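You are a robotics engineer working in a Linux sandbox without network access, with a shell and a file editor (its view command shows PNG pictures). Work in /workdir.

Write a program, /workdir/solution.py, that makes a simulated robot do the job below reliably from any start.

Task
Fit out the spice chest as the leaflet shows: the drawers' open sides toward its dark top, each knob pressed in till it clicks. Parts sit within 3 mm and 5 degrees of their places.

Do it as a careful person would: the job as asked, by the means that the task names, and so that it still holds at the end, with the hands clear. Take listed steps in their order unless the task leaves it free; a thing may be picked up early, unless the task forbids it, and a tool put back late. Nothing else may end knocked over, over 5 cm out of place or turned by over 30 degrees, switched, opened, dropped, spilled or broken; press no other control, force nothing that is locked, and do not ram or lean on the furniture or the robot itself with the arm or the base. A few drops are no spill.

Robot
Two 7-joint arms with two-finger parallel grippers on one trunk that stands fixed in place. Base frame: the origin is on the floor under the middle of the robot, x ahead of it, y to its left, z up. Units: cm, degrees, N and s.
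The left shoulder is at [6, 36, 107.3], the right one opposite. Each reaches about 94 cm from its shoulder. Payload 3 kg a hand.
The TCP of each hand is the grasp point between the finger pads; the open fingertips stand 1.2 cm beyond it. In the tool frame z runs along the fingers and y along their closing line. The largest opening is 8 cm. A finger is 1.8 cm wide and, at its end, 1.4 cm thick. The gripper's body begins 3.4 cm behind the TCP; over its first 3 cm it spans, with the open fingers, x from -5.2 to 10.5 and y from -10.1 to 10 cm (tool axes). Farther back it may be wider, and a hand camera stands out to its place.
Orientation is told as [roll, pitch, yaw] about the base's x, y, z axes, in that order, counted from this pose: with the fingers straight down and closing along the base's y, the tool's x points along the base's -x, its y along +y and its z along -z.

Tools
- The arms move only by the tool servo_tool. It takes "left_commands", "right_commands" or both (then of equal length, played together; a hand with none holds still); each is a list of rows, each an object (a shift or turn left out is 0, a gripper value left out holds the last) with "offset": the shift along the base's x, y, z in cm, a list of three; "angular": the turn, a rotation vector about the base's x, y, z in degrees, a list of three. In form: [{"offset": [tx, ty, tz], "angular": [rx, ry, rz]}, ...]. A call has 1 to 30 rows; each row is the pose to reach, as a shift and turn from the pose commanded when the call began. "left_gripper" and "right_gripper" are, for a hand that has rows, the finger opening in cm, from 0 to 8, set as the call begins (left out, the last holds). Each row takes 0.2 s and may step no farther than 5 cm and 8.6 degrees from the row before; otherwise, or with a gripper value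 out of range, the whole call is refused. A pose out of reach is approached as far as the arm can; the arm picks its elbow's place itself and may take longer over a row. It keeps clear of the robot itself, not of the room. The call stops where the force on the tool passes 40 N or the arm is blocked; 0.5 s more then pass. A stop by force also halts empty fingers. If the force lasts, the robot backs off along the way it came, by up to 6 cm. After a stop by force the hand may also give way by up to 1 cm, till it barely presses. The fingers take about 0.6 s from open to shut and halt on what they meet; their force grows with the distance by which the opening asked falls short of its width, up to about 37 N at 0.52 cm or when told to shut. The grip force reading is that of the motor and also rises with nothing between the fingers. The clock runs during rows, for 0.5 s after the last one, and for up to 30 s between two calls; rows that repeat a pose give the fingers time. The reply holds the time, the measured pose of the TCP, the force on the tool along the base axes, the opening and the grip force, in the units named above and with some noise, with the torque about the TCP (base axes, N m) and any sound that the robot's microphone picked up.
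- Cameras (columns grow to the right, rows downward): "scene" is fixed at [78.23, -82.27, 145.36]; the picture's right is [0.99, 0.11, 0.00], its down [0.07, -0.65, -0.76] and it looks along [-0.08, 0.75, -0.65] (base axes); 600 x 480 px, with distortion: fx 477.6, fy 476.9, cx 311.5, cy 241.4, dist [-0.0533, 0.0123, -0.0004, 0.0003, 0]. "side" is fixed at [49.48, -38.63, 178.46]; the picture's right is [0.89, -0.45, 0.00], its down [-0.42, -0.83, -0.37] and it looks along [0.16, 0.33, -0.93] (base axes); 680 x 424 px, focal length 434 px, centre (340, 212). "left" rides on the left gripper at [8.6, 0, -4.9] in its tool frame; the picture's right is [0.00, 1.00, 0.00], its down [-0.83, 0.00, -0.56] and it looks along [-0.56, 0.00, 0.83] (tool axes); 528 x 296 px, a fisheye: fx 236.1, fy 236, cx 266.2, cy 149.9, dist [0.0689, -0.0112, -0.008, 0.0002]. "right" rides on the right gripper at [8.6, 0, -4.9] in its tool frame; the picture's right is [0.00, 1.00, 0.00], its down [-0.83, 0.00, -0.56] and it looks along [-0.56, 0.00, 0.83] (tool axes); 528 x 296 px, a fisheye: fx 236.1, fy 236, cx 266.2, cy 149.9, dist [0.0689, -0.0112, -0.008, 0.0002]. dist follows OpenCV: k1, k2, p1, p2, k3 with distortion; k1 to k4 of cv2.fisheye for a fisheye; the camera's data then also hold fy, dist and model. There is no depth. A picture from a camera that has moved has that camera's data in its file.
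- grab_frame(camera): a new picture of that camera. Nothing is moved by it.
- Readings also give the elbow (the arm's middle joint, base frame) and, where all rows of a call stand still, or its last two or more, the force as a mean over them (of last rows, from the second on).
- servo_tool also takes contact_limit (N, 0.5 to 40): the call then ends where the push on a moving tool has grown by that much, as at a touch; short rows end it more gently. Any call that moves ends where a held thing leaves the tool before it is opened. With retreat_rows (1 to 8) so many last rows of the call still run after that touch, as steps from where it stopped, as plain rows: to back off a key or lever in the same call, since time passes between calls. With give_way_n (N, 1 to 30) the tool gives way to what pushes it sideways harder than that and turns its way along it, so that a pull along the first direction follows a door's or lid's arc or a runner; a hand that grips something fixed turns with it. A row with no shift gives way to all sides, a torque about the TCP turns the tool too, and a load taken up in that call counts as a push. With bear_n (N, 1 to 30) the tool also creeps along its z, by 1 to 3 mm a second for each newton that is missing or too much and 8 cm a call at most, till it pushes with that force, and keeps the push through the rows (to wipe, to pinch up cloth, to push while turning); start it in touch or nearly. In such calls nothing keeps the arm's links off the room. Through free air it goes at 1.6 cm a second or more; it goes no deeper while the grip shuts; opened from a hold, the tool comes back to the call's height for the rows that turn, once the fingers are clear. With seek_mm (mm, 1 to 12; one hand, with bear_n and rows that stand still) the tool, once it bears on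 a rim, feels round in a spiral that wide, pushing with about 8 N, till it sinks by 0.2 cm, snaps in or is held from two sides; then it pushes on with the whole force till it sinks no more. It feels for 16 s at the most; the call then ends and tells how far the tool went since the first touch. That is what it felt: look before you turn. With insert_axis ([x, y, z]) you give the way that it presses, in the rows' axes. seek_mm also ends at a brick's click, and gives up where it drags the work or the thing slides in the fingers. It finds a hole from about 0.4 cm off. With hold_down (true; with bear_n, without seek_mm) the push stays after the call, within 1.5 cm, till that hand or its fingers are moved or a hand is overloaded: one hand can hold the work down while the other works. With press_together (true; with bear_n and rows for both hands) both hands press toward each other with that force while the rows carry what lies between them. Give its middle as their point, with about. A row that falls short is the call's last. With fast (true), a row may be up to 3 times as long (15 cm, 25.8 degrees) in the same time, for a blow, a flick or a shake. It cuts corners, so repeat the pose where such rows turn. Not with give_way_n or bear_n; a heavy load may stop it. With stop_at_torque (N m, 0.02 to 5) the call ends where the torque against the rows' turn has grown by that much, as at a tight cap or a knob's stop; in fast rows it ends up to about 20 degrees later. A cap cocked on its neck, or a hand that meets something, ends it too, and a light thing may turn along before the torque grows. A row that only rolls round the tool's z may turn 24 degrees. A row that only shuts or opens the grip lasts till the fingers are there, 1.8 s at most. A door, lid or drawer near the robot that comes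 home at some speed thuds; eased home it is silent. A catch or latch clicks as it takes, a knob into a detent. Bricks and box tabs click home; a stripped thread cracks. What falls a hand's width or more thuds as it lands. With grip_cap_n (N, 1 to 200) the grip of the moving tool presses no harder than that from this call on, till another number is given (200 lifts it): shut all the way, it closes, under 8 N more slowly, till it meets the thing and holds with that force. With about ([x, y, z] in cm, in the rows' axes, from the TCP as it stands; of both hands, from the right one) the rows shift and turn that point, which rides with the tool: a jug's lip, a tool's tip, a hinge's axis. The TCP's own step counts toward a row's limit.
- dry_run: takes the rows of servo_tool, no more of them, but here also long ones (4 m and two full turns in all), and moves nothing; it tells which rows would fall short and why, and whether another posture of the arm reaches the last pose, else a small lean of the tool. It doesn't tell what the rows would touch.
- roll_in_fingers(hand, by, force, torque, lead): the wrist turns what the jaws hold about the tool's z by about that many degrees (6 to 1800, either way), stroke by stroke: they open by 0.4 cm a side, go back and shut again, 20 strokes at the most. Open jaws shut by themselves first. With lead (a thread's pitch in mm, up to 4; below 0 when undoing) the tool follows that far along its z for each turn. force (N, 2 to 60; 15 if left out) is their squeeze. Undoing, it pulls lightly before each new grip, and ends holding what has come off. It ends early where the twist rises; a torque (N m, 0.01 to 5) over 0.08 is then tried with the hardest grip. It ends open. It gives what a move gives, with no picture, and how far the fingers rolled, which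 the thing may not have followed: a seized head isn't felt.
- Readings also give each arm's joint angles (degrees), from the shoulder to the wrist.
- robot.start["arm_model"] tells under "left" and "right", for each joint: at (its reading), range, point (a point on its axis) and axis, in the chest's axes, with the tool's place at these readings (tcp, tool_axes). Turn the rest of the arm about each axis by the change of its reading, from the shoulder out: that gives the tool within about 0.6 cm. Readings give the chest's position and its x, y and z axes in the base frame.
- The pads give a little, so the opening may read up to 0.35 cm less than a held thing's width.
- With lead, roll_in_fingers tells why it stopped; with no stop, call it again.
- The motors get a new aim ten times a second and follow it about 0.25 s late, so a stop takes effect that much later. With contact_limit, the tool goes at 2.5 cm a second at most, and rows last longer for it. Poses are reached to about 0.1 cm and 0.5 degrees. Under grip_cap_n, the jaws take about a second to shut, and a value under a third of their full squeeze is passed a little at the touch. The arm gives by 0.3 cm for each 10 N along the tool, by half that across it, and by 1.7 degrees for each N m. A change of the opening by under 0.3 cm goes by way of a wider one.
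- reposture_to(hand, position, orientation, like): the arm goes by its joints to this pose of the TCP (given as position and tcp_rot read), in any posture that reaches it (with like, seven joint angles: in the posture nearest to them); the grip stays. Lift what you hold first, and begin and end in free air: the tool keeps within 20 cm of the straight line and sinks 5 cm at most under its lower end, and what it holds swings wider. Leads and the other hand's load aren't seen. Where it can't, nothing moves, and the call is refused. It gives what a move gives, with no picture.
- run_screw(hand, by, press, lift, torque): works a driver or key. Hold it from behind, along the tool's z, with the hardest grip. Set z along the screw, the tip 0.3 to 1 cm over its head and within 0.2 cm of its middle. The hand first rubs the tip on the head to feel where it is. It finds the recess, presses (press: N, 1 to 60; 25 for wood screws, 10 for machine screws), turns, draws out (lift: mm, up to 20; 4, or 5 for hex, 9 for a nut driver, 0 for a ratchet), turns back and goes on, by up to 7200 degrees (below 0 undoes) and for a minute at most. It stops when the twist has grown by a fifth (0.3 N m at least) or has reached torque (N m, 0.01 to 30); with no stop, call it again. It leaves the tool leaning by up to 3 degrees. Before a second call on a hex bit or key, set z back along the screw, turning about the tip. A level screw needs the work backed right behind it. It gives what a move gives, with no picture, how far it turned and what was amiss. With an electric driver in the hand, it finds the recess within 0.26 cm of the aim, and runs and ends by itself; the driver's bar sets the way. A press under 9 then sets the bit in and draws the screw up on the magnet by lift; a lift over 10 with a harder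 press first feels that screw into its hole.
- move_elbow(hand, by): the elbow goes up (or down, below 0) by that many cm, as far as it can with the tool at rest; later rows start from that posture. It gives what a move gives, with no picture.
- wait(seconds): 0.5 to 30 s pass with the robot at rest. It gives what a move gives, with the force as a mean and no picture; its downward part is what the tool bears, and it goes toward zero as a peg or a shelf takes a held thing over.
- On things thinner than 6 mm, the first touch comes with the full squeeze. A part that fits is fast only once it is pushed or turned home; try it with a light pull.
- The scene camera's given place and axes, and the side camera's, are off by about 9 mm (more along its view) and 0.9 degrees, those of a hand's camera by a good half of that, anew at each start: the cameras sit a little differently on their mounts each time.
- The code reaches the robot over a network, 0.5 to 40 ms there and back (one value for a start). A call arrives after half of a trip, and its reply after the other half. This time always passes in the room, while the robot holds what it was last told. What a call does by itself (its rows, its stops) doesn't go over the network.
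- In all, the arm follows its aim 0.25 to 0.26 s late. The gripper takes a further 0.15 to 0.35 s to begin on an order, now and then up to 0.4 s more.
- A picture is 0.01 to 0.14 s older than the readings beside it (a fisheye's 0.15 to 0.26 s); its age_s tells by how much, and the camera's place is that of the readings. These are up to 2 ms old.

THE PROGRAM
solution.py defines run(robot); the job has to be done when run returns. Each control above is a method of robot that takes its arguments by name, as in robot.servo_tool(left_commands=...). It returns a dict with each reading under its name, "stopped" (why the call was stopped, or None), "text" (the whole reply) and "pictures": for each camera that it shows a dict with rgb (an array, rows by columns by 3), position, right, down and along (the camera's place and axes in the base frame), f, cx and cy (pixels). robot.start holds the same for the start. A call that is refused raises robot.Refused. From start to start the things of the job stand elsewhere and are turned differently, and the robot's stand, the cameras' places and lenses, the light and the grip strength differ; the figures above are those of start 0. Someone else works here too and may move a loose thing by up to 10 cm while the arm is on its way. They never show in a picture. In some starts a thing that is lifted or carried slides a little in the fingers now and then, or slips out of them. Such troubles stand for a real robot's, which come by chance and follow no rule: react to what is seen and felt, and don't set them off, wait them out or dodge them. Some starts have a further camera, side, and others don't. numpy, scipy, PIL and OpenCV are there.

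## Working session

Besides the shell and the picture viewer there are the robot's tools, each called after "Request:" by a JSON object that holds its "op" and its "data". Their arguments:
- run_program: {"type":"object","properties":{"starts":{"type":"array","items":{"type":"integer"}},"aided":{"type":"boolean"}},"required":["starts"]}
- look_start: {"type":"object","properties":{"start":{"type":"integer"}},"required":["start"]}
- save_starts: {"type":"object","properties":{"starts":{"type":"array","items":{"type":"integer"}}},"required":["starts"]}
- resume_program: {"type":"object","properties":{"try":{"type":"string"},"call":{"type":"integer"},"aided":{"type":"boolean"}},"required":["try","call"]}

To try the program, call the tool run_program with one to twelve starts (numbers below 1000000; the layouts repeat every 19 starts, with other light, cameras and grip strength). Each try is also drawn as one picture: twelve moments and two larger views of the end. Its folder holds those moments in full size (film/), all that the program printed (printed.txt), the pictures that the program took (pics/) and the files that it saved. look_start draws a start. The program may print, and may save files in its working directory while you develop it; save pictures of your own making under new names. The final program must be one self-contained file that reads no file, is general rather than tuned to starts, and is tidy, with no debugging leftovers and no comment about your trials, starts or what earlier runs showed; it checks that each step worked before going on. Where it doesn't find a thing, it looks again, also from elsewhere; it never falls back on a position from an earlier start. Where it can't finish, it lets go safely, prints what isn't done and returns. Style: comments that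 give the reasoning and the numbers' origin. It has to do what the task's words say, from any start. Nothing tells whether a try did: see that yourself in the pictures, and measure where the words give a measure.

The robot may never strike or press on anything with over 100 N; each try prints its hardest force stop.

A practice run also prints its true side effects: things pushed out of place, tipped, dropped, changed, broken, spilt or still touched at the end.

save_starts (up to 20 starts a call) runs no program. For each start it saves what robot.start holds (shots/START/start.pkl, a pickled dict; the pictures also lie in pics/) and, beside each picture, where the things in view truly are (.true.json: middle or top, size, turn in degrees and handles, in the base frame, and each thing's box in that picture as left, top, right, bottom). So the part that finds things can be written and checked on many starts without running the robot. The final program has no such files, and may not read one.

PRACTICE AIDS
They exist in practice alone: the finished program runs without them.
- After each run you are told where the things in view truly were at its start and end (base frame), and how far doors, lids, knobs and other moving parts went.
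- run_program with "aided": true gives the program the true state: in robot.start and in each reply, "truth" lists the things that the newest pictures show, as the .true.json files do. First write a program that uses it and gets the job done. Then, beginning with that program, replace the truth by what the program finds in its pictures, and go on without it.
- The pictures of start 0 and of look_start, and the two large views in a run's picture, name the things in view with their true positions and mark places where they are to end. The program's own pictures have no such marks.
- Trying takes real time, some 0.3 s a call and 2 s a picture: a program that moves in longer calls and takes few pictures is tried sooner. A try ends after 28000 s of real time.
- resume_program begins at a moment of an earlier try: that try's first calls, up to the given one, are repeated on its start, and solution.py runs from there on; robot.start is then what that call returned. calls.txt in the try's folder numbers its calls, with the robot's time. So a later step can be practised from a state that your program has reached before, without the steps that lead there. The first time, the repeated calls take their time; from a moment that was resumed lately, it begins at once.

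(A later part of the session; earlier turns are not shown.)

```bash
cd /workdir; sed -n 1,330p src/80_job.py
```

```text
# ---------------------------------------------------------------------------------------------
# The job
# ---------------------------------------------------------------------------------------------
TOUCH = 2.5  # N; five times the force reading's noise, and too little to push the case away
HOVER = 6.5  # above a thing that is to be touched: a part that sticks in its opening stands that high
# How a part may lie in the fingers (tool axes): the pads leave it free only to slide and pivot between them.
PLAY = np.array([0.3, 0.05, 0.3, 0.3, 3.0, 0.3])
ASKEW = np.array([0.3, 0.15, 0.3, 6.0, 3.0, 1.3])  # if it has jammed between them


def spare_of(kind):
    """How far above its seat a part may be let go, where the fingers have no room to follow it."""
    return 0.15 if kind == 'knob' else 2.8


class Job(Station):
    """Every action is planned anew from what is known, so that the work goes on after any mishap."""

    def __init__(self, robot):
        super().__init__(robot)
        self.drawn = np.zeros(3)  # how far the rest has been drawn from its place

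    def loose(self, kind):
        return [thing for thing in self.all(kind) if not thing.host]

    def seats(self, part):
        return [self.case.pose @ place @ turn for place in self.vacant(part.kind) for turn in part.symmetries()]

    def holds(self, things):
        holders = [hand for hand in self.hands if hand.held in things]
        return [Holds(hand, thing, self.obstacles(thing)) for thing in things for hand in holders or self.hands
                if hand.held in (thing, None) and (hand.held or not holders) and not thing.lost]

    # -----------------------------------------------------------------------------------------
    # Taking and leaving
    # -----------------------------------------------------------------------------------------
    def grasp(self, plan):
        hand, thing = plan.hand, plan.thing
        self.clear_for(hand, [thing.pose @ plan.pick])
        self.travel(hand, backed_off(thing.pose @ plan.pick, 7), opening_for(plan.width))
        hand.failures.append(thing.pose @ plan.pick)  # until it has worked
        self.expect(thing, [hand.look()])
        arrived = self.reach(plan)
        # It may have been moved while the hand came down.
        merit = self.confirm(thing, [hand.look()])
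        astray = np.linalg.norm((thing.pose @ plan.pick - hand.tool)[:3, 3]) > 1.0
        self.pinch(plan, arrived and not astray and merit > 0.6 * DOUBTED[thing.kind])

    def reach(self, plan):
        """Bring the open fingers round a thing.  Tells whether nothing stopped them."""
        hand, pick = plan.hand, plan.thing.pose @ plan.pick
        hand.settle(backed_off(pick, 2.6))
        hand.move(pick, pace=0.1, contact_limit=5)
        return np.linalg.norm((pick - hand.tool)[:3, 3]) < 0.4

    def pinch(self, plan, ready):
        """Shut the fingers if they are ready, and withdraw unless they then have the thing."""
        hand, thing = plan.hand, plan.thing
        if ready:
            hand.set_opening(0)
            if abs(hand.opening - plan.width + 0.05) < 0.3:
                hand.held, hand.hold, hand.width = thing, inverse(plan.grip), hand.opening
                hand.failures.pop()
                return
            hand.set_opening(opening_for(plan.width))
        hand.move(backed_off(hand.aim, 5))
        raise Mishap(f'the fingers did not get the {thing.kind}', thing.middle)

    def take(self, plan):
        if not plan.hand.held:
            self.grasp(plan)
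            self.lift(plan.hand)

    def lift(self, hand):
        hand.move(shifted(hand.aim, 2.5 * UP), pace=0.15)

    def release(self, hand):
        hand.held = None
        hand.set_opening(opening_for(hand.width))
        hand.move(backed_off(hand.aim, 3), pace=0.3)

    def watch(self, hand, lowest):
        """Bring the other hand's camera to where it sees the held part's broad side, since the hand's
        own camera sees it only edge on.  Tells whether it got to such a place."""
        part, watcher = hand.held, hand.other
        corners = to_local(hand.tool, part.middle + np.minimum(0.8 * (part.corners - part.middle), [9, 9, -0.4]))
        target = np.r_[part.middle[:2], part.corners[:, 2].min()]
        boxes = hand_boxes(hand.opening) + [[-0.3] * 3, [0.3] * 3]
        shown = np.array([1 - behind(boxes, eye, corners).mean() for eye in to_local(hand.tool, EYES + target)])
        merits = 2 * shown * np.abs(unit(EYES) @ hand.tool[:3, 1]) - 0.01 * np.linalg.norm(EYES, axis=1)
        busy = hand.solids([shifted(hand.tool, UP), lowest]).reshape(-1, 5, 3)
        cost, tool = viewpoint(watcher, target, merits, np.concatenate([busy, self.walls]))
        arrived = cost < 0 and bool(self.way(watcher, tool, 8.0)) and self.tries(self.travel, watcher, tool, 8.0)
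        if gaps(watcher.solids(), busy)[0] < 1.0:  # the arm picks its elbow's place itself
            self.park(watcher, False)
            return False
        return arrived

    def gauge(self, hand, watched, hosts=()):
        """Measure how the part lies in the fingers, in the same pictures as what it is to go into."""
        part, views = hand.held, [hand.look()]
        if watched:
            views.append(hand.other.look())
            views[1].slack = 5 * SHAKE  # the arms do not agree with each other as well as each with itself
        if hosts:
            self.expect(self.case, views)
        start, trials = [thing.pose for thing in (part, *hosts)], []
        for doubt, (play, spans) in enumerate(((PLAY, ()), (PLAY, (0.9, 0, 0.9, 0, 9, 0)), (ASKEW, (0.9, 0, 0.9, 9, 9, 0)))):
            if play is ASKEW and max(merit for merit, _ in trials) > 0.5:  # rightly gauged, it has 0.6 and more
                break
            for thing, frame in zip((part, *hosts), start):
                thing.pose = frame
            if spans:
                align(Freedom(part, hand.tool, play), views, self.scene, spans)
            freedoms = [sliding(host, 0.3, 1) if host is self.case else sliding(host, 0.1, 0.5) for host in hosts]
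            fit([Freedom(part, hand.tool, play)] + freedoms, views, self.scene, (3, 2, 1.2, 1.0))
            trials.append((support(part, views, self.scene)[0] - 0.05 * doubt, [thing.pose for thing in (part, *hosts)]))
        merit, frames = max(trials, key=lambda trial: trial[0])
        for thing, frame in zip((part, *hosts), frames):
            thing.pose = frame
            if thing.host:
                thing.place = inverse(thing.host.pose) @ frame
        self.carry_along()
        hand.hold = inverse(hand.tool) @ part.pose
        if 'drawer' in part.kind:
            read_faces(part, views, self.scene)
            if part.signs[0] > part.signs[1]:
                part.turn_round()
                hand.hold = inverse(hand.tool) @ part.pose
                raise Mishap(f'the {part.kind} is the other way round')
        return merit

    def put_down(self, hand, goal):
        part, hand.held.place = hand.held, None
        self.clear_for(hand, [goal @ inverse(hand.hold)])
        self.travel(hand, shifted(goal, 2 * UP) @ inverse(hand.hold))
        self.gauge(hand, self.watch(hand, goal @ inverse(hand.hold)))
        hand.settle(shifted(goal, 0.5 * UP) @ inverse(hand.hold))
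        hand.creep(1.5, TOUCH)
        if part.middle[2] - to_world(goal, part.centre)[2] > 0.6:
            hand.failures.append(hand.tool)
            self.lift(hand)
            raise Mishap(f'something is under the {part.kind}', part.middle)
        self.release(hand)
        part.pose = goal
        hand.move(backed_off(hand.aim, 4))
        self.expect(part, [hand.look()])

    # -----------------------------------------------------------------------------------------
    # Fitting
    # -----------------------------------------------------------------------------------------
    def insert(self, hand, place):
        """Fit the held part, whose seat is `place` in the case's frame."""
        part, entry = hand.held, entry_of(hand.held.kind)
        host, part.place, hand.clicked = self.case, place, False
        if part.kind == 'knob':
            host = min(self.all('small drawer', 'wide drawer'), key=lambda drawer: np.linalg.norm((drawer.place - place)[:3, 3]))
            place = inverse(host.place) @ place
            place[:2, 3] = 0

        def tool_at(height):
            return shifted(host.pose @ place @ inverse(hand.hold), height * UP)

        def height():
            return part.pose[2, 3] + (part.pose[2, :3] @ part.centre) - Thing(part.kind, host.pose @ place).middle[2]

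        hosts = list(dict.fromkeys([self.case, host]))
        self.clear_for(hand, [tool_at(0)])
        self.travel(hand, tool_at(entry + 1.5))
        watched = self.watch(hand, tool_at(0))
        for attempt in range(4):
            self.gauge(hand, watched, hosts)
            hand.settle(tool_at(entry + 0.3))
            if self.enter(hand, entry, height, attempt) and self.lower(hand, watched, hosts, tool_at, height):
                break
            hand.move(shifted(hand.aim, (entry + 1.5 - height()) * UP), pace=0.2)
        else:
            hand.failures.append(tool_at(spare_of(part.kind)))
            raise Mishap(f'the {part.kind} does not go in', self.case.middle)
        self.release(hand)
        part.host, part.place = self.case, inverse(self.case.pose) @ host.pose @ place
        self.carry_along()
        self.press(hand, part)

    def enter(self, hand, entry, height, attempt):
        """Start the part in its opening.  Where it meets a rim, feel for the opening."""
        kind = hand.held.kind
        bite = min(0.9, entry - 0.15)
        if not hand.creep(0.3 + bite, TOUCH) or height() < entry - 0.6:
            return True
        if kind == 'knob' or kind == 'divider' and attempt:
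            hand.play([hand.aim], bear_n=4, seek_mm=4, insert_axis=[0, 0, -1])
        else:
            # Along the part's length is where the gauging is least sure.
            along, across = hand.held.pose[:3, :2].T
            phase = np.linspace(0, 2 * np.pi, 25)[1:]
            hand.play([shifted(hand.aim, 0.3 * np.sin(angle) * along + 0.08 * attempt * np.sin(4 * angle) * across)
                       for angle in phase], bear_n=3)
        return height() < entry - 0.6

    def lower(self, hand, watched, hosts, tool_at, height):
        """Take a started part down as far as the fingers have room.  Tells whether it got there."""
        part = hand.held
        if part.kind == 'knob':
            hand.creep(max(0.1, height() + 0.3), 8)
            return height() < 0.3
        # One end may have stayed on the rim, with the part pivoting in the fingers.
        self.gauge(hand, watched, hosts)
        if height() > DEPTH - 0.5 or np.linalg.norm(turn_between(hand.tool, tool_at(0))) > 2:
            return False
        heights = np.arange(0, spare_of(part.kind) + 0.1, 0.2)
        room = gaps(arm_solids(hand.side, np.array([tool_at(h) for h in heights]), opening_for(hand.width)), self.obstacles())
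        lowest = heights[np.argmax(np.r_[room[:-1] > 0.1, True])]
        hand.move(shifted(hand.aim, min(0.0, lowest - height()) * UP), pace=0.08, contact_limit=7)
        return height() < lowest + 1.0

    def hover(self, points, obstacles):
        """Bring shut fingers over the first of the points, turned so that they could touch all of them.
        Returns the hand, or None."""
        tools = np.array([shifted(POKES, point + 0.6 * UP) for point in points])
        options = []
        for hand in self.hands:
            above = shifted(tools[0], HOVER * UP)
            costs = strain(hand.side, above) + hand.reluctance(above) + np.mean([poking(hand, row, obstacles) for row in tools], axis=0)
            options.append((costs.min(), hand, tools[:, costs.argmin()]))
        cost, hand, path = min(options, key=lambda option: option[0])
        if np.isinf(cost):
            return None
        self.clear_for(hand, path)
        self.travel(hand, shifted(path[0], HOVER * UP), 0.0)
        return hand

    def press(self, hand, part):
        """Press a part home with the shut fingertips, which also feel whether it is all the way down."""
        top = part.corners[:, 2].max()
        tips = solids(hand_boxes(0.0)[FINGERS], hand.tool)
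        under = hand.tool[2, 3] - (tips[:, 3, 2] - (np.abs(tips[:, :3, 2]) * tips[:, 4]).sum(axis=1)).min()
        target = hand.tool.copy()
        target[:3, 3] = np.r_[part.middle[:2] - FINGERTIP * hand.tool[:2, 2], top + under]
        hand.set_opening(0)
        hand.move(shifted(target, max(2.5, hand.aim[2, 3] - target[2, 3]) * UP))
        hand.move(shifted(target, 0.4 * UP), pace=0.08, contact_limit=6)
        for force in (8, 20):
            touched = hand.creep(hand.tool[2, 3] - target[2, 3] + 0.7, force)
            proud = hand.tool[2, 3] - target[2, 3]  # at home it is within 0.1 of nothing
            if not touched or proud < 0.18 and (hand.clicked or part.kind != 'knob'):
                break
        hand.move(shifted(hand.aim, 4 * UP))
        part.home = bool(touched) and -0.5 < proud < 0.28
        if not part.home:
            part.host, part.place, part.lost = None, None, True
            raise Mishap(f'the {part.kind} is not felt at home', part.middle)

    # -----------------------------------------------------------------------------------------
    # Making room
    # -----------------------------------------------------------------------------------------
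    def stands(self, holds, rank, reserved):
        """Poses in which a part could be left, with their costs: spot by spot, the best first."""
        part = holds[0].thing
        spots = np.array([[x, y, TABLE] for x in range(58, 82, 2) for y in range(-48, 49, 2)], float)
        if part.kind == 'knob' and rank == 0 and tilt_of(part.pose) > 45:
            # The hand that rights a knob ends with its camera below it, so this takes a raised place.
            spots = to_world(self.rest.pose, [[x, y, self.rest.shape.high[2]] for x in (-4, 0, 4) for y in (-3, 3)])
        tops = to_world(self.case.pose, [place[:3, 3] + DEPTH * UP for place in self.vacant(part.kind)])
        lean = 6 * (rank > 0)  # the hand that is to turn it will lean, and needs more room and reach
        beyond = {hand: np.maximum(0, upright_stretch(hand.side, spots + 2 * part.half[2] * UP) - STRETCH + 2 + lean) / (1 + lean)
                  for hand in self.hands}
        way = np.linalg.norm(spots[:, :2] - part.middle[:2], axis=1)
        costs = (0.03 * way + np.min([beyond[hold.hand] for hold in holds], axis=0)
                 + np.min([beyond[hand] + 0.3 * max(0, upright_stretch(hand.side, tops).min() - STRETCH) for hand in beyond], axis=0))
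        if rank == 3:  # only worth it if it opens new ways: elsewhere, and best where both hands reach
            costs += 9 * (way < 8) + 2 * np.max(list(beyond.values()), axis=0)
        turns = np.array([level_pose(0, 0, -TABLE, yaw) @ stance for stance in part.stances(rank) for yaw in range(0, 360, 45)])
        frames = shifted(np.tile(turns, (len(spots), 1, 1, 1)), spots[:, None])
        shapes = solids(part.bounds, shifted(frames, 2.6 * (spots[:, None, 2:] > TABLE + 1) * UP).reshape(-1, 4, 4))
        others = np.concatenate([holds[0].obstacles, grown(self.walls, 2 + lean), reserved])
        room = gaps(shapes, others, 6.0 + lean / 2).reshape(len(spots), -1)
        front = (shapes[:, 0, 3, 0] - (np.abs(shapes[:, 0, :3, 0]) * shapes[:, 0, 4]).sum(axis=1)).reshape(room.shape)
        costs = np.where((room > 2.5) & (front > self.front + 4), costs[:, None] + 0.5 * (room.max() - room), np.inf)
        symmetries = part.symmetries() if rank or part.kind != 'knob' else [np.eye(4)]
        for _ in range(12):
            best = costs.min(axis=1).argmin()
            free = np.isfinite(costs[best])
            if free.any():
                yield (frames[best, free, None] @ symmetries).reshape(-1, 4, 4), np.repeat(costs[best, free], len(symmetries))
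            costs[np.linalg.norm(spots - spots[best], axis=1) < 4.5] = np.inf

    def staging(self, holds, ranks, reserved):
        """A plan that leaves a part on a free spot, as near to upright as one grip gets it, and so that
        the next grip can get it nearer still."""
        holds = [hold for hold in holds if len(hold.grips)]
        for rank in range(ranks if holds else 0):
            part, obstacles = holds[0].thing, holds[0].obstacles
            for goals, costs in self.stands(holds, rank, reserved):
                while plan := cheapest(hold.best(goals, costs, spare=0.2) for hold in holds):
                    there = Thing(part.kind, plan.goal)
                    if rank in (0, 3) or self.staging([Holds(hand, there, obstacles, there.better_stances())
                                                       for hand in self.hands], rank, reserved):
                        return plan
                    alike = (goals[:, None, :3, :3] * (plan.goal @ part.symmetries())[:, :3, :3]).sum(axis=(2, 3)).max(axis=1) > 2.9
                    costs = np.where(alike, np.inf, costs)
        return None

    def set_aside(self, part, reserved=NOTHING, ranks=4):
        """Put a part on a free spot from which it can be fitted.  Tells whether there was a way to."""
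        plan = self.staging(self.holds([part]), ranks, reserved)
        if plan:
            self.take(plan)
            self.put_down(plan.hand, plan.goal)
        return bool(plan)

    def hand_over(self, part):
        """Turn a board or drawer by passing it to the other hand.  Tells whether there was a way to."""
        place = np.array([self.front + 9, 0, TABLE + 12])
        options = [passing(holds, self.seats(part), place) for holds in self.holds([part]) if part.kind != 'knob']
        give, take = min(filter(None, options), key=lambda plans: plans[0].cost, default=(None, None))
        if give:
            self.take(give)
            part.place, meet = None, give.goal @ inverse(give.hand.hold)
            self.clear_for(give.hand, [meet])
            self.travel(give.hand, meet)
            take.hand.failures.append(give.goal @ take.pick)  # until it has worked
            self.travel(take.hand, backed_off(part.pose @ take.pick, 8), opening_for(take.width), False)
            self.gauge(give.hand, True)
            self.pinch(take, self.reach(take))
            self.release(give.hand)
            give.hand.move(backed_off(give.hand.aim, 6))
        return bool(give)

    def make_way(self, base, needs, reserved=NOTHING):
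```

```bash
cd /workdir; sed -n 330,600p src/80_job.py
```

```text
    def make_way(self, base, needs, reserved=NOTHING):
        """Slide the case or the rest, so that upright fingers reach the points in `needs` (for each
        side) and it is clear of `reserved`; or first move a part that is in its way.  Tells whether
        anything was done."""
        shifts = np.array([[x, y, 0] for x in np.arange(-16, 9.0) for y in np.arange(-16, 17.0)])
        length = np.linalg.norm(shifts, axis=1)
        limit = np.where(length > 0, STRETCH - 1.0, STRETCH - 0.4)  # once it is slid, leave room for error
        costs = 0.06 * length + 0.3 * (length > 0) + 9 * (base.corners[:, 0].min() + shifts[:, 0] < self.front + 2) * (shifts[:, 0] < 0)
        for side, points in needs.items():
            costs += 2 * np.maximum(0, upright_stretch(side, np.array(points)[:, None] + shifts).max(axis=0) - limit)
        if base is self.rest:  # it is no part of the chest, so it has to end within 5 cm of where it stood
            astray = np.linalg.norm(self.drawn + shifts, axis=1)
            costs += (astray > 4.3) * (0.5 + 0.1 * astray)
        ends = solids(base.bounds, shifted(np.tile(base.pose, (len(shifts), 1, 1)), shifts))
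        costs += 9 * (gaps(ends, reserved) < 0.5)
        order = np.flatnonzero(costs <= costs[length == 0])
        sweeps = np.repeat(ends[order], 9, axis=1)
        sweeps[:, :, 3] -= np.linspace(0, 1, 9)[:, None] * shifts[order, None]
        riders = [thing for thing in self.standing if base is self.rest and self.rests(thing)]
        blocking = {}
        for thing in self.standing:
            if thing is not base and thing not in riders and not thing.lost:
                shape, now = solids_of([thing]), gaps(ends[length == 0], solids_of([thing]))[0]
                # Beside the case there must also be room for the hand that is to take it.
                room = {'knob': 4.2, 'small drawer': 2.6, 'wide drawer': 2.6}.get(thing.kind, 1) if base is self.case else 0.5
                blocking[thing] = (gaps(sweeps, shape) < min(0.7, now - 0.05)) | (gaps(ends[order], shape, 5.0) < min(room, now - 0.05))
                costs[order] += blocking[thing] * (1.0 if thing.kind in STEPS and thing.kind not in BOARDS else 99)
        for k in np.argsort(costs[order])[:40]:
            if length[order[k]] == 0:
                break
            blockers = [thing for thing in blocking if blocking[thing][k]]
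            if any(self.set_aside(thing, sweeps[k]) for thing in blockers):
                return True
            if not blockers and self.slide(base, riders, shifts[order[k]]):
                return True
        return False

    def rests(self, thing):
        """Whether it is a board that stands in the rest."""
        return thing.kind in BOARDS and abs(thing.corners[:, 2].min() - TABLE - REST_FLOOR) < 0.3 and abs(thing.pose[2, 2]) > 0.99

    def slide(self, base, riders, shift):
        """Draw the case by a wall, or the rest by a board in it, along the bench."""
        plans = []
        for handle in riders or [base]:
            others = self.obstacles(handle)
            for hand in self.hands:
                holds = Holds(hand, handle, others)
                holds.obstacles = self.obstacles(base, *riders, fitted=base is not self.case)
                # The less the pull turns it, the better the grip holds.
                lever = np.cross((handle.pose @ holds.grips)[:, :3, 3] - base.middle, unit(shift))[:, 2]
                holds.costs = holds.costs + 0.15 * np.abs(lever) + 0.5 * (handle.kind == 'divider')
                plans.append(None if hand.held else holds.best([shifted(handle.pose, shift)]))
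        plan = cheapest(plans)
        if not plan:
            return False
        hand = plan.hand
        self.clear_for(hand, [plan.goal @ plan.grip])
        self.grasp(plan)
        goal = shifted(hand.aim, shift)
        start, before = plan.thing.pose, {thing: thing.pose for thing in [base] + riders}
        try:
            hand.move(goal, pace=0.1, contact_limit=15)
            self.release(hand)
        finally:
            shift = (plan.thing.pose - start)[:3, 3] * [1, 1, 0]
            self.drawn += shift * (base is self.rest)
            for thing, frame in before.items():
                thing.pose = shifted(frame, shift)
            self.carry_along()
        self.review(base.middle)
        return True

    def case_needs(self):
        """For each side, the places still to be filled with boards or drawers that lie nearer to that arm."""
        needs = collections.defaultdict(list)
        for kind in list(STEPS)[:-1]:
            middles = [thing.middle for thing in self.loose(kind) if not thing.lost]
            if middles:
                side = 'left' if np.mean(middles, axis=0)[1] > 0 else 'right'
                needs[side] += [to_world(self.case.pose, place[:3, 3] + (DEPTH + 4) * UP) for place in self.vacant(kind)]
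        return needs

    def uncover(self, part):
        """Move something that keeps the hands from gripping or touching a part.  Tells whether anything
        was done."""
        fixed = np.concatenate([solids_of(self.all('rest', 'rack')), self.walls])
        movable = [thing for thing in self.standing if thing is not part and not thing.lost and thing.kind not in ('rest', 'rack')]
        trouble = [5 if thing.kind in BOARDS else 3 for thing in movable]
        options = []
        for hand in self.hands:
            holds, touches = Holds(hand, part, fixed), shifted(POKES, part.top + 0.6 * UP)
            costs = np.r_[holds.costs, 5 + poking(hand, touches, fixed)]
            arms = arm_solids(hand.side, np.concatenate([part.pose @ holds.picks, touches]),
                              np.r_[opening_for(holds.widths), np.zeros(len(touches))])[np.isfinite(costs)]
            blocks = np.array([gaps(arms, solids_of([thing]), 0.1) < 0 for thing in movable]).T
            options += zip(costs[np.isfinite(costs)] + blocks @ trouble, arms, map(tuple, blocks))
        tried = set()
        for _, arm, blocked in sorted(options, key=lambda option: option[0]):
            if blocked not in tried and len(tried) < 4 and any(blocked):
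                tried.add(blocked)
                for thing in itertools.compress(movable, blocked):
                    if self.make_way(thing, {}, grown(arm, 1.5)) if thing is self.case else self.set_aside(thing, arm, 1):
                        return True
        return False

    def way_out(self, part):
        """Shifts that lead a part round the other things to a place where a hand can grip it from above."""
        steps = np.arange(-24, 25, 2.0)
        shifts, here = np.dstack(np.meshgrid(steps, steps, [0], indexing='ij')), (len(steps) // 2,) * 2
        others = np.concatenate([self.obstacles(part), solids(self.case.bounds, self.case.pose)])

        def everywhere(frame):
            return shifted(np.tile(frame, (len(steps) ** 2, 1, 1)), shifts.reshape(-1, 3))

        bedded, ends = part.bedded()[0], []
        grips, widths, costs = grips_of(part.kind)
        tools = bedded @ grips
        costs = costs + np.where(gaps(solids(hand_boxes(widths), tools), BENCH_TOP) > 0.05, (posture('left', tools)[2] / 25) ** 2, np.inf)
        for k, side in itertools.product(np.argsort(costs)[:6], SHOULDER):
            ends.append(strain(side, everywhere(tools[k])) + crowding(side, everywhere(tools[k]), np.full(len(steps) ** 2, widths[k]),
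                                                                      grown(others, 0.7)))
        room, gap = (gaps(solids(part.bounds, everywhere(frame)), others) for frame in (bedded, shifted(part.pose, 0.3 * UP)))
        ends, gap = np.where(room > 0.5, np.min(ends, axis=0), np.inf).reshape(shifts.shape[:2]), gap.reshape(shifts.shape[:2])
        tolls = 0.3 + 3 * np.maximum(0, min(0.3, gap[here]) - gap) ** 2  # it may brush past things, but not go through them
        tolls[part.corners[:, 0].min() + shifts[..., 0] < min(self.front + 3, part.corners[:, 0].min())] = np.inf
        costs, ends[here] = ends, np.inf
        for _ in range(2 * len(steps)):
            costs = np.minimum(ends, ndimage.minimum_filter(costs + tolls, 3, mode='constant', cval=np.inf))
        cells = [here]
        while costs[cells[-1]] < min(ends[cells[-1]], 20):
            near = [cell for cell in np.ndindex(costs.shape) if np.abs(np.subtract(cell, cells[-1])).max() == 1]
            cells.append(min(near, key=lambda cell: costs[cell] + tolls[cell] + 1e-3 * np.hypot(*np.subtract(cell, cells[-1]))))
        return shifts[tuple(np.transpose(cells))]

    def drag(self, part):
        """Draw a part that offers no grip into the open, with the fingertips resting on it.  Tells
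        whether there was a way to."""
        shifts = [] if self.rests(part) else self.way_out(part)
        for count in range(len(shifts), 1, -1):
            hand = self.hover(part.top + shifts[:count], self.obstacles(part))
            if hand:
                hand.move(shifted(hand.aim, -(HOVER - 1.2) * UP), pace=0.15, contact_limit=4)
                hand.creep(2.5, TOUCH)
                rows = hand.route([shifted(hand.aim, shift) for shift in shifts[1:count]], 0.3, hand.aim)
                hand.play(rows[:30], bear_n=3)
                part.pose, part.lost = shifted(part.pose, (hand.tool[:3, 3] - part.top) * [1, 1, 0]), True
                hand.move(shifted(hand.aim, 5 * UP))
                self.review(part.middle)
                return True
        return False

    # -----------------------------------------------------------------------------------------
    # The steps
    # -----------------------------------------------------------------------------------------
    def fit_one(self, parts):
        """Take one of the parts to a place of its kind, if a single grip does for that."""
        kind = parts[0].kind
        plan = cheapest(hold.best(self.seats(parts[0]), spare=spare_of(kind), most_lean=46 if kind == 'knob' else 32) for hold in self.holds(parts))
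        if plan:
            place = inverse(self.case.pose) @ plan.goal
            self.take(plan)
            self.insert(plan.hand, place)
        return bool(plan)

    def regrasp(self, part):
        """Make a part easier to fit, by the first means that there is.  Tells whether there was one."""
        means = [functools.partial(self.set_aside, ranks=1), self.hand_over, self.set_aside]
        if not any(hand.held for hand in self.hands):  # what stands would fall over if it were dragged
            means += [self.uncover, self.drag] if part.upright else [self.drag, self.uncover]
        return any(way(part) for way in means)

    def advance(self, kind):
        """Do the next thing that brings a part of this kind nearer to its place."""
        held = [hand.held for hand in self.hands if hand.held]
        for part in self.all(kind):
            if part.host and not part.home and not held:
                hand = self.hover([np.r_[part.middle[:2], part.corners[:, 2].max()]], self.obstacles(fitted=False))
                if not hand:
                    raise Mishap(f'no finger gets to the {kind}', part.middle)
                self.press(hand, part)
                return
        over_case = solids(self.case.bounds + [[1, 1, 0], [-1, -1, 9]], self.case.pose)
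        strays = [thing for thing in self.standing
                  if thing.kind in STEPS and not thing.lost and gaps(solids_of([thing])[None], over_case)[0] < 0]
        parts = held or strays or [thing for thing in self.loose(kind) if not thing.lost]
        if self.case.lost or not parts:
            raise Mishap(f'the {"case" if self.case.lost else kind} is not to be seen', self.case.middle)
        # One that has fallen is the hardest to fit, so it gets the first choice of places.
        fallen = [part for part in parts if not part.upright]
        if not (held or strays or fallen):
            tops = [part.middle + (part.half[2] + 1) * UP for part in parts if self.rests(part)]
            if (self.make_way(self.case, self.case_needs())
                    or tops and self.make_way(self.rest, {'left' if tops[0][1] > 0 else 'right': tops})):
                return
        for group in (fallen, parts):
            due = [part for part in group if part.kind == kind]
            if due and self.fit_one(due) or any(map(self.regrasp, group)):
                return
        raise Mishap(f'no grip gets the {parts[0].kind} to its place', parts[0].middle)

    def inspect(self):
        """Look the finished chest over.  A knob that is not seen in its place is felt for again."""
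        views = self.look_round(self.case.middle, (140, 220))
        self.expect(self.case, views)
        for knob in self.all('knob'):
            knob.home = rating(knob, views, self.scene) > DOUBTED['knob']

    def work(self):
        """Go on until all is fitted, or until too many actions or mishaps have not got one more part in."""
        place, inspected, most, actions, mishaps = None, False, 0, 0, 0
        while actions < 25 and mishaps < 8:
            undone = [kind for kind in STEPS for part in self.all(kind) if not part.home]
            if len(self.things) - len(undone) > most:
                most, actions, mishaps = len(self.things) - len(undone), 0, 0
            actions += 1
            try:
                if self.front is None:
                    self.survey()
                elif place is not None:
                    self.review(place)
                elif undone:
                    self.advance(undone[0])
                elif not inspected:
                    self.inspect()
                    inspected = True
                else:
                    return
                place = None
            except Mishap as mishap:
                print(f'Trouble: {mishap}.')
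                place, mishaps = mishap.place, mishaps + 1

    def finish(self):
        """Leave nothing in the hands and the hands clear, and tell how things stand."""
        for hand in self.hands:
            if hand.held:
                self.tries(self.set_aside, hand.held)
            if hand.held:  # let it down where it is, until it rests on something
                self.tries(lambda: hand.move(shifted(hand.aim, (TABLE - hand.held.corners[:, 2].min()) * UP),
                                             pace=0.1, contact_limit=4))
                self.tries(self.release, hand)
        for hand in self.hands:
            if not self.tries(self.park, hand):
                self.tries(hand.move, raised(hand.side, hand.aim, 100))
        undone = [part.kind for part in self.all(*STEPS) if not part.home]
        print('Not fitted: ' + ', '.join(undone) + '.' if undone else 'The chest is fitted out.')


def run(robot):
    job = Job(robot)
    try:
        job.work()
    finally:
        job.finish()
```

```bash
cd /workdir; cat src/30_vision.py
```

```text
# ---------------------------------------------------------------------------------------------
# Measuring: a shape's edges are laid over the hand cameras' pictures and drawn onto the edges
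# found there.
# ---------------------------------------------------------------------------------------------
MOUNT_ERROR = np.array([0.5, 0.5, 1.0, 0.6, 0.6, 0.6])  # as stated for the hand cameras: most along the view
SHAKE = np.array([0.02, 0.02, 0.02, 0.03, 0.03, 0.03])  # of one picture against its readings
PIXEL_NOISE = 1.0  # neighbouring points of an edge err together, so each counts for little


class Camera:
    """What is learnt about a hand camera: how far it sits from its stated place, and the colour
    that the bench has in its pictures."""

    def __init__(self):
        self.mount, self.bench = np.zeros(6), np.zeros(3, np.float32)


class View:
    """One picture of a hand camera.  `own` and `other` are both hands' tool poses and openings."""

    def __init__(self, picture, camera, own, other):
        self.image = cv2.GaussianBlur(np.ascontiguousarray(picture['rgb']), (0, 0), 0.5)
        self.stated = np.eye(4)
        axes = np.array([picture['right'], picture['down'], picture['along']]).T
        self.stated[:3, :3] = Rotation.from_matrix(axes).as_matrix()
        self.stated[:3, 3] = picture['position']
        self.focal = np.array([picture['f'], picture['fy']])
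        self.centre = np.array([picture['cx'], picture['cy']])
        self.lens = np.r_[np.array(picture['dist'])[::-1], 1.0]
        self.camera, self.shake, self.slack = camera, np.zeros(6), SHAKE
        margin = [[-0.3, 0, -0.3], [0.3, 0, 0.3]]
        self.tool, self.fingers = own[0], hand_boxes(own[1])[FINGERS] + margin
        self.other_tool, self.other_hand = other[0], hand_boxes(other[1]) + margin
        self.update()

    def update(self):
        error = self.camera.mount + self.shake
        self.pose = self.stated @ pose(error[:3], error[3:])
        self.eye = self.pose[:3, 3]

    def pixels_of_local(self, points):
        off_axis = np.hypot(points[..., 0], points[..., 1]) + 1e-9
        angle = np.minimum(np.arctan2(off_axis, points[..., 2]), 1.5)
        scale = angle * np.polyval(self.lens, angle ** 2) / off_axis
        return points[..., :2] * scale[..., None] * self.focal + self.centre

    def pixels(self, points):
        return self.pixels_of_local(to_local(self.pose, points))

    def covers(self, points, pixels):
        """Which points lie in the picture's round field and are not hidden by a hand."""
        height, width = self.image.shape[:2]
        inside = ((pixels > 4) & (pixels < [width - 5, height - 5])).all(axis=1)
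        inside &= np.linalg.norm(pixels - self.centre, axis=1) < 0.49 * width
        low = np.flatnonzero(inside & (pixels[:, 1] > 0.6 * height))
        inside[low] = ~behind(self.fingers, to_local(self.tool, self.eye), to_local(self.tool, points[low]))
        toward = self.other_tool[:3, 3] - self.eye
        if toward @ toward < 45 ** 2:
            near = np.flatnonzero(inside & (unit(points - self.eye) @ unit(toward) > 0.75))
            inside[near] = ~behind(self.other_hand, to_local(self.other_tool, self.eye),
                                   to_local(self.other_tool, points[near]))
        return inside

    def hidden(self, points, things):
        """Which points one of the things hides."""
        result = np.zeros(len(points), bool)
        rays = unit(points - self.eye)
        for thing in things:
            toward = thing.middle - self.eye
            near = np.flatnonzero(toward @ toward - (rays @ toward) ** 2 < thing.radius ** 2)
            if len(near):
                result[near] |= behind(thing.shape.boxes, to_local(thing.pose, self.eye),
                                       to_local(thing.pose, points[near]))
        return result

    def colours(self, pixels):
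        return cv2.remap(self.image, pixels.astype(np.float32), None, cv2.INTER_LINEAR).astype(np.float32)

    def tints(self, pixels):
        """Log colours against the bench's, which takes out exposure and colour cast."""
        return np.log(self.colours(pixels) + 4) - self.camera.bench


class Trace:
    """The edge points of one thing that one view should show."""

    def __init__(self, view, thing, scene):
        self.view, self.thing = view, thing
        points, tangents = thing.shape.edges(to_local(thing.pose, view.eye))
        world = to_world(thing.pose, points)
        pixels = view.pixels(world)
        shows = view.covers(world, pixels)
        shows[shows] = ~view.hidden(world[shows], [other for other in scene if other is not thing])
        points, pixels = points[shows], pixels[shows]
        along = (view.pixels(to_world(thing.pose, points + 0.01 * tangents[shows])) - pixels) / 0.01
        normals = unit(along)[:, ::-1] * [1, -1]
        # Two parallel edges under 2.5 pixels apart blur into one, which lies at neither.
        clear = np.ones(len(points), bool)
        if len(points):
            first, second = cKDTree(pixels).query_pairs(5, output_type='ndarray').T
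            gap = np.abs(((pixels[first] - pixels[second]) * normals[first]).sum(axis=1))
            merged = (np.abs((normals[first] * normals[second]).sum(axis=1)) > 0.95) & (gap > 0.9) & (gap < 2.5)
            clear[first[merged]] = clear[second[merged]] = False
        self.points, self.normals = points[clear], normals[clear]
        self.target = self.weight = None

    def linearise(self, frame):
        """The points' pixels, and how they move across their edges with the camera, and with the
        thing as it moves along and about the axes of `frame`."""
        view, world = self.view, to_world(self.thing.pose, self.points)
        local = to_local(view.pose, world)
        pixels = view.pixels_of_local(local)
        slope = np.stack([((view.pixels_of_local(local + step) - pixels) * self.normals).sum(axis=1) / 1e-3
                          for step in np.eye(3) * 1e-3], axis=1)
        own = slope @ view.pose[:3, :3].T @ frame[:3, :3]
        by_thing = np.hstack([own, np.radians(np.cross(to_local(frame, world), own))])
        by_camera = -np.hstack([slope, np.radians(np.cross(local, slope))])
        return pixels, by_thing, by_camera

    def contrast(self, pixels, reach):
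        """Relative contrast across each edge, every half pixel from -reach to reach."""
        steps = np.arange(-reach - 0.5, reach + 0.6, 0.5)
        line = pixels[:, None] + steps[:, None] * self.normals[:, None]
        along = self.normals[:, None, ::-1] * [1, -1]
        colours = sum(self.view.colours(line + k * along) for k in (-1, 0, 1)) / 3
        change = colours[:, 2:] - colours[:, :-2]
        # A change of hue counts double: shadows and grain change only the brightness.
        shade = unit(colours[:, 1:-1] + 5)
        bright = (change * shade).sum(axis=2)
        hue = np.maximum((change ** 2).sum(axis=2) - bright ** 2, 0)
        return steps[1:-1], np.sqrt(bright ** 2 + 4 * hue) / (colours[:, 1:-1].mean(axis=2) + 25)

    def snap(self, spread):
        """Pick, for each point, the best edge of the picture within about `spread` pixels."""
        pixels = self.view.pixels(to_world(self.thing.pose, self.points))
        steps, contrast = self.contrast(pixels, np.ceil(2 * spread + 1))
        middle = contrast[:, 1:-1]
        peak = (middle >= contrast[:, :-2]) & (middle > contrast[:, 2:])
        merit = peak * np.minimum(middle, 0.35) * np.exp(-0.5 * (steps[1:-1] / spread) ** 2)
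        rows, best = np.arange(len(pixels)), merit.argmax(axis=1)
        before, at, after = (contrast[rows, best + k] for k in range(3))
        found = merit.max(axis=1) > 0
        self.offset = found * (steps[best + 1] + 0.25 * (before - after) / np.minimum(before - 2 * at + after, -1e-6))
        self.weight = found * np.clip((at - 0.05) / 0.15, 0, 1)  # grain and noise stay under 0.05
        self.target = (pixels * self.normals).sum(axis=1) + self.offset


def traces_of(things, views, scene):
    traces = [Trace(view, thing, scene) for thing in things for view in views]
    return [trace for trace in traces if len(trace.points) >= 6]


class Freedom:
    """How far a fit may move a thing: standard errors along and about the axes of a frame."""

    def __init__(self, thing, frame, spread):
        self.thing, self.spread = thing, np.maximum(spread, 1e-3)
        self.anchor, self.local = frame.copy(), inverse(thing.pose) @ frame

    @property
    def frame(self):
        return self.thing.pose @ self.local

    def moved(self):
        change = inverse(self.anchor) @ self.frame
        return np.r_[change[:3, 3], turn_between(np.eye(4), change)]

    def move(self, step):
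        self.thing.pose = rigid(self.frame @ pose(step[:3], step[3:]) @ inverse(self.local))


def sliding(thing, shift=3.0, turn=20.0):
    return Freedom(thing, pose(thing.middle), [shift, shift, 0, 0, 0, turn])


def tumbling(thing, shift=1.0, turn=10.0):
    return Freedom(thing, pose(thing.middle), [shift] * 3 + [turn] * 3)


def adjust(traces, freedoms, tolerance, calibrate):
    """Robust least squares on the snapped traces.  With `calibrate`, the cameras' mounts are
    fitted as well."""
    views = list({trace.view for trace in traces})
    cameras = list({view.camera for view in views}) if calibrate else []
    freedom_of = {freedom.thing: freedom for freedom in freedoms}
    columns = {item: 6 * k + np.arange(6) for k, item in enumerate(list(freedom_of) + views + cameras)}
    sigma = np.concatenate([freedom.spread for freedom in freedoms] + [view.slack for view in views]
                           + [MOUNT_ERROR] * len(cameras))
    for _ in range(3):
        state = np.concatenate([freedom.moved() for freedom in freedoms] + [view.shake for view in views]
                               + [camera.mount for camera in cameras])
        normal, pull = np.diag(sigma ** -2.0), -state / sigma ** 2
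        for trace in traces:
            pixels, by_thing, by_camera = trace.linearise(freedom_of[trace.thing].frame)
            miss = trace.target - (pixels * trace.normals).sum(axis=1)
            weight = trace.weight / (1 + (miss / tolerance) ** 2) / PIXEL_NOISE ** 2
            index, slopes = [columns[trace.thing], columns[trace.view]], [by_thing, by_camera]
            if calibrate:
                index, slopes = index + [columns[trace.view.camera]], slopes + [by_camera]
            index, slopes = np.concatenate(index), np.hstack(slopes)
            normal[np.ix_(index, index)] += slopes.T @ (slopes * weight[:, None])
            pull[index] += slopes.T @ (miss * weight)
        step = np.linalg.solve(normal, pull)
        for freedom in freedoms:
            freedom.move(step[columns[freedom.thing]])
        for camera in cameras:
            camera.mount += step[columns[camera]]
        for view in views:
            view.shake += step[columns[view]]
            view.update()


def fit(freedoms, views, scene, spreads=(3, 2, 1.2, 1.0), calibrate=False):
    """Draw things onto the edges found within ever fewer pixels."""
    for spread in spreads:
        traces = traces_of([freedom.thing for freedom in freedoms], views, scene)
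        for trace in traces:
            trace.snap(spread)
        if traces:
            adjust(traces, freedoms, 0.4 * spread, calibrate)


def support(thing, views, scene):
    """The share of the thing's expected edge points that the views show, and their number."""
    traces = traces_of([thing], views, scene)
    for trace in traces:
        trace.snap(1.2)
    count = sum(len(trace.points) for trace in traces)
    found = sum((trace.weight * (np.abs(trace.offset) < 0.9)).sum() for trace in traces)
    return found / max(count, 1), count


def align(freedom, views, scene, spans, steps=6):
    """Try shifts and turns of up to `spans`, and keep the one that puts most edge points on
    contrast.  Unlike fit(), this is not caught by a neighbouring edge."""
    axes = np.flatnonzero(spans)
    spans = np.array(spans)[axes]
    trials = np.array(list(itertools.product(np.linspace(-1, 1, 2 * steps + 1), repeat=len(axes))), np.float32)
    nearness = 1 - 0.06 * np.linalg.norm(trials, axis=1)  # of two equal matches, take the nearer
    trials, score = trials * spans.astype(np.float32), np.full(len(trials), 1e-3)
    for trace in traces_of([freedom.thing], views, scene):
        keep = slice(None, None, 1 + len(trace.points) // 150)
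        trace.points, trace.normals = trace.points[keep], trace.normals[keep]
        pixels, by_thing, _ = trace.linearise(freedom.frame)
        slopes = by_thing[:, axes].astype(np.float32)
        offsets, contrast = trace.contrast(pixels, int(min(40, (np.abs(slopes) @ spans).max() + 2)))
        grid = np.median(np.abs(slopes * spans / steps).max(axis=1))  # pixels from one trial to the next
        contrast = ndimage.gaussian_filter1d(np.clip(contrast - 0.04, 0, 0.3), max(1.0, 0.8 * grid), axis=1)
        index = np.clip(np.rint(2 * (slopes @ trials.T - offsets[0])).astype(np.int32), 0, len(offsets) - 1)
        score += np.take_along_axis(contrast, index, axis=1).sum(axis=0)
    step = np.zeros(6)
    step[axes] = trials[(score * nearness).argmax()]
    freedom.move(step)
```

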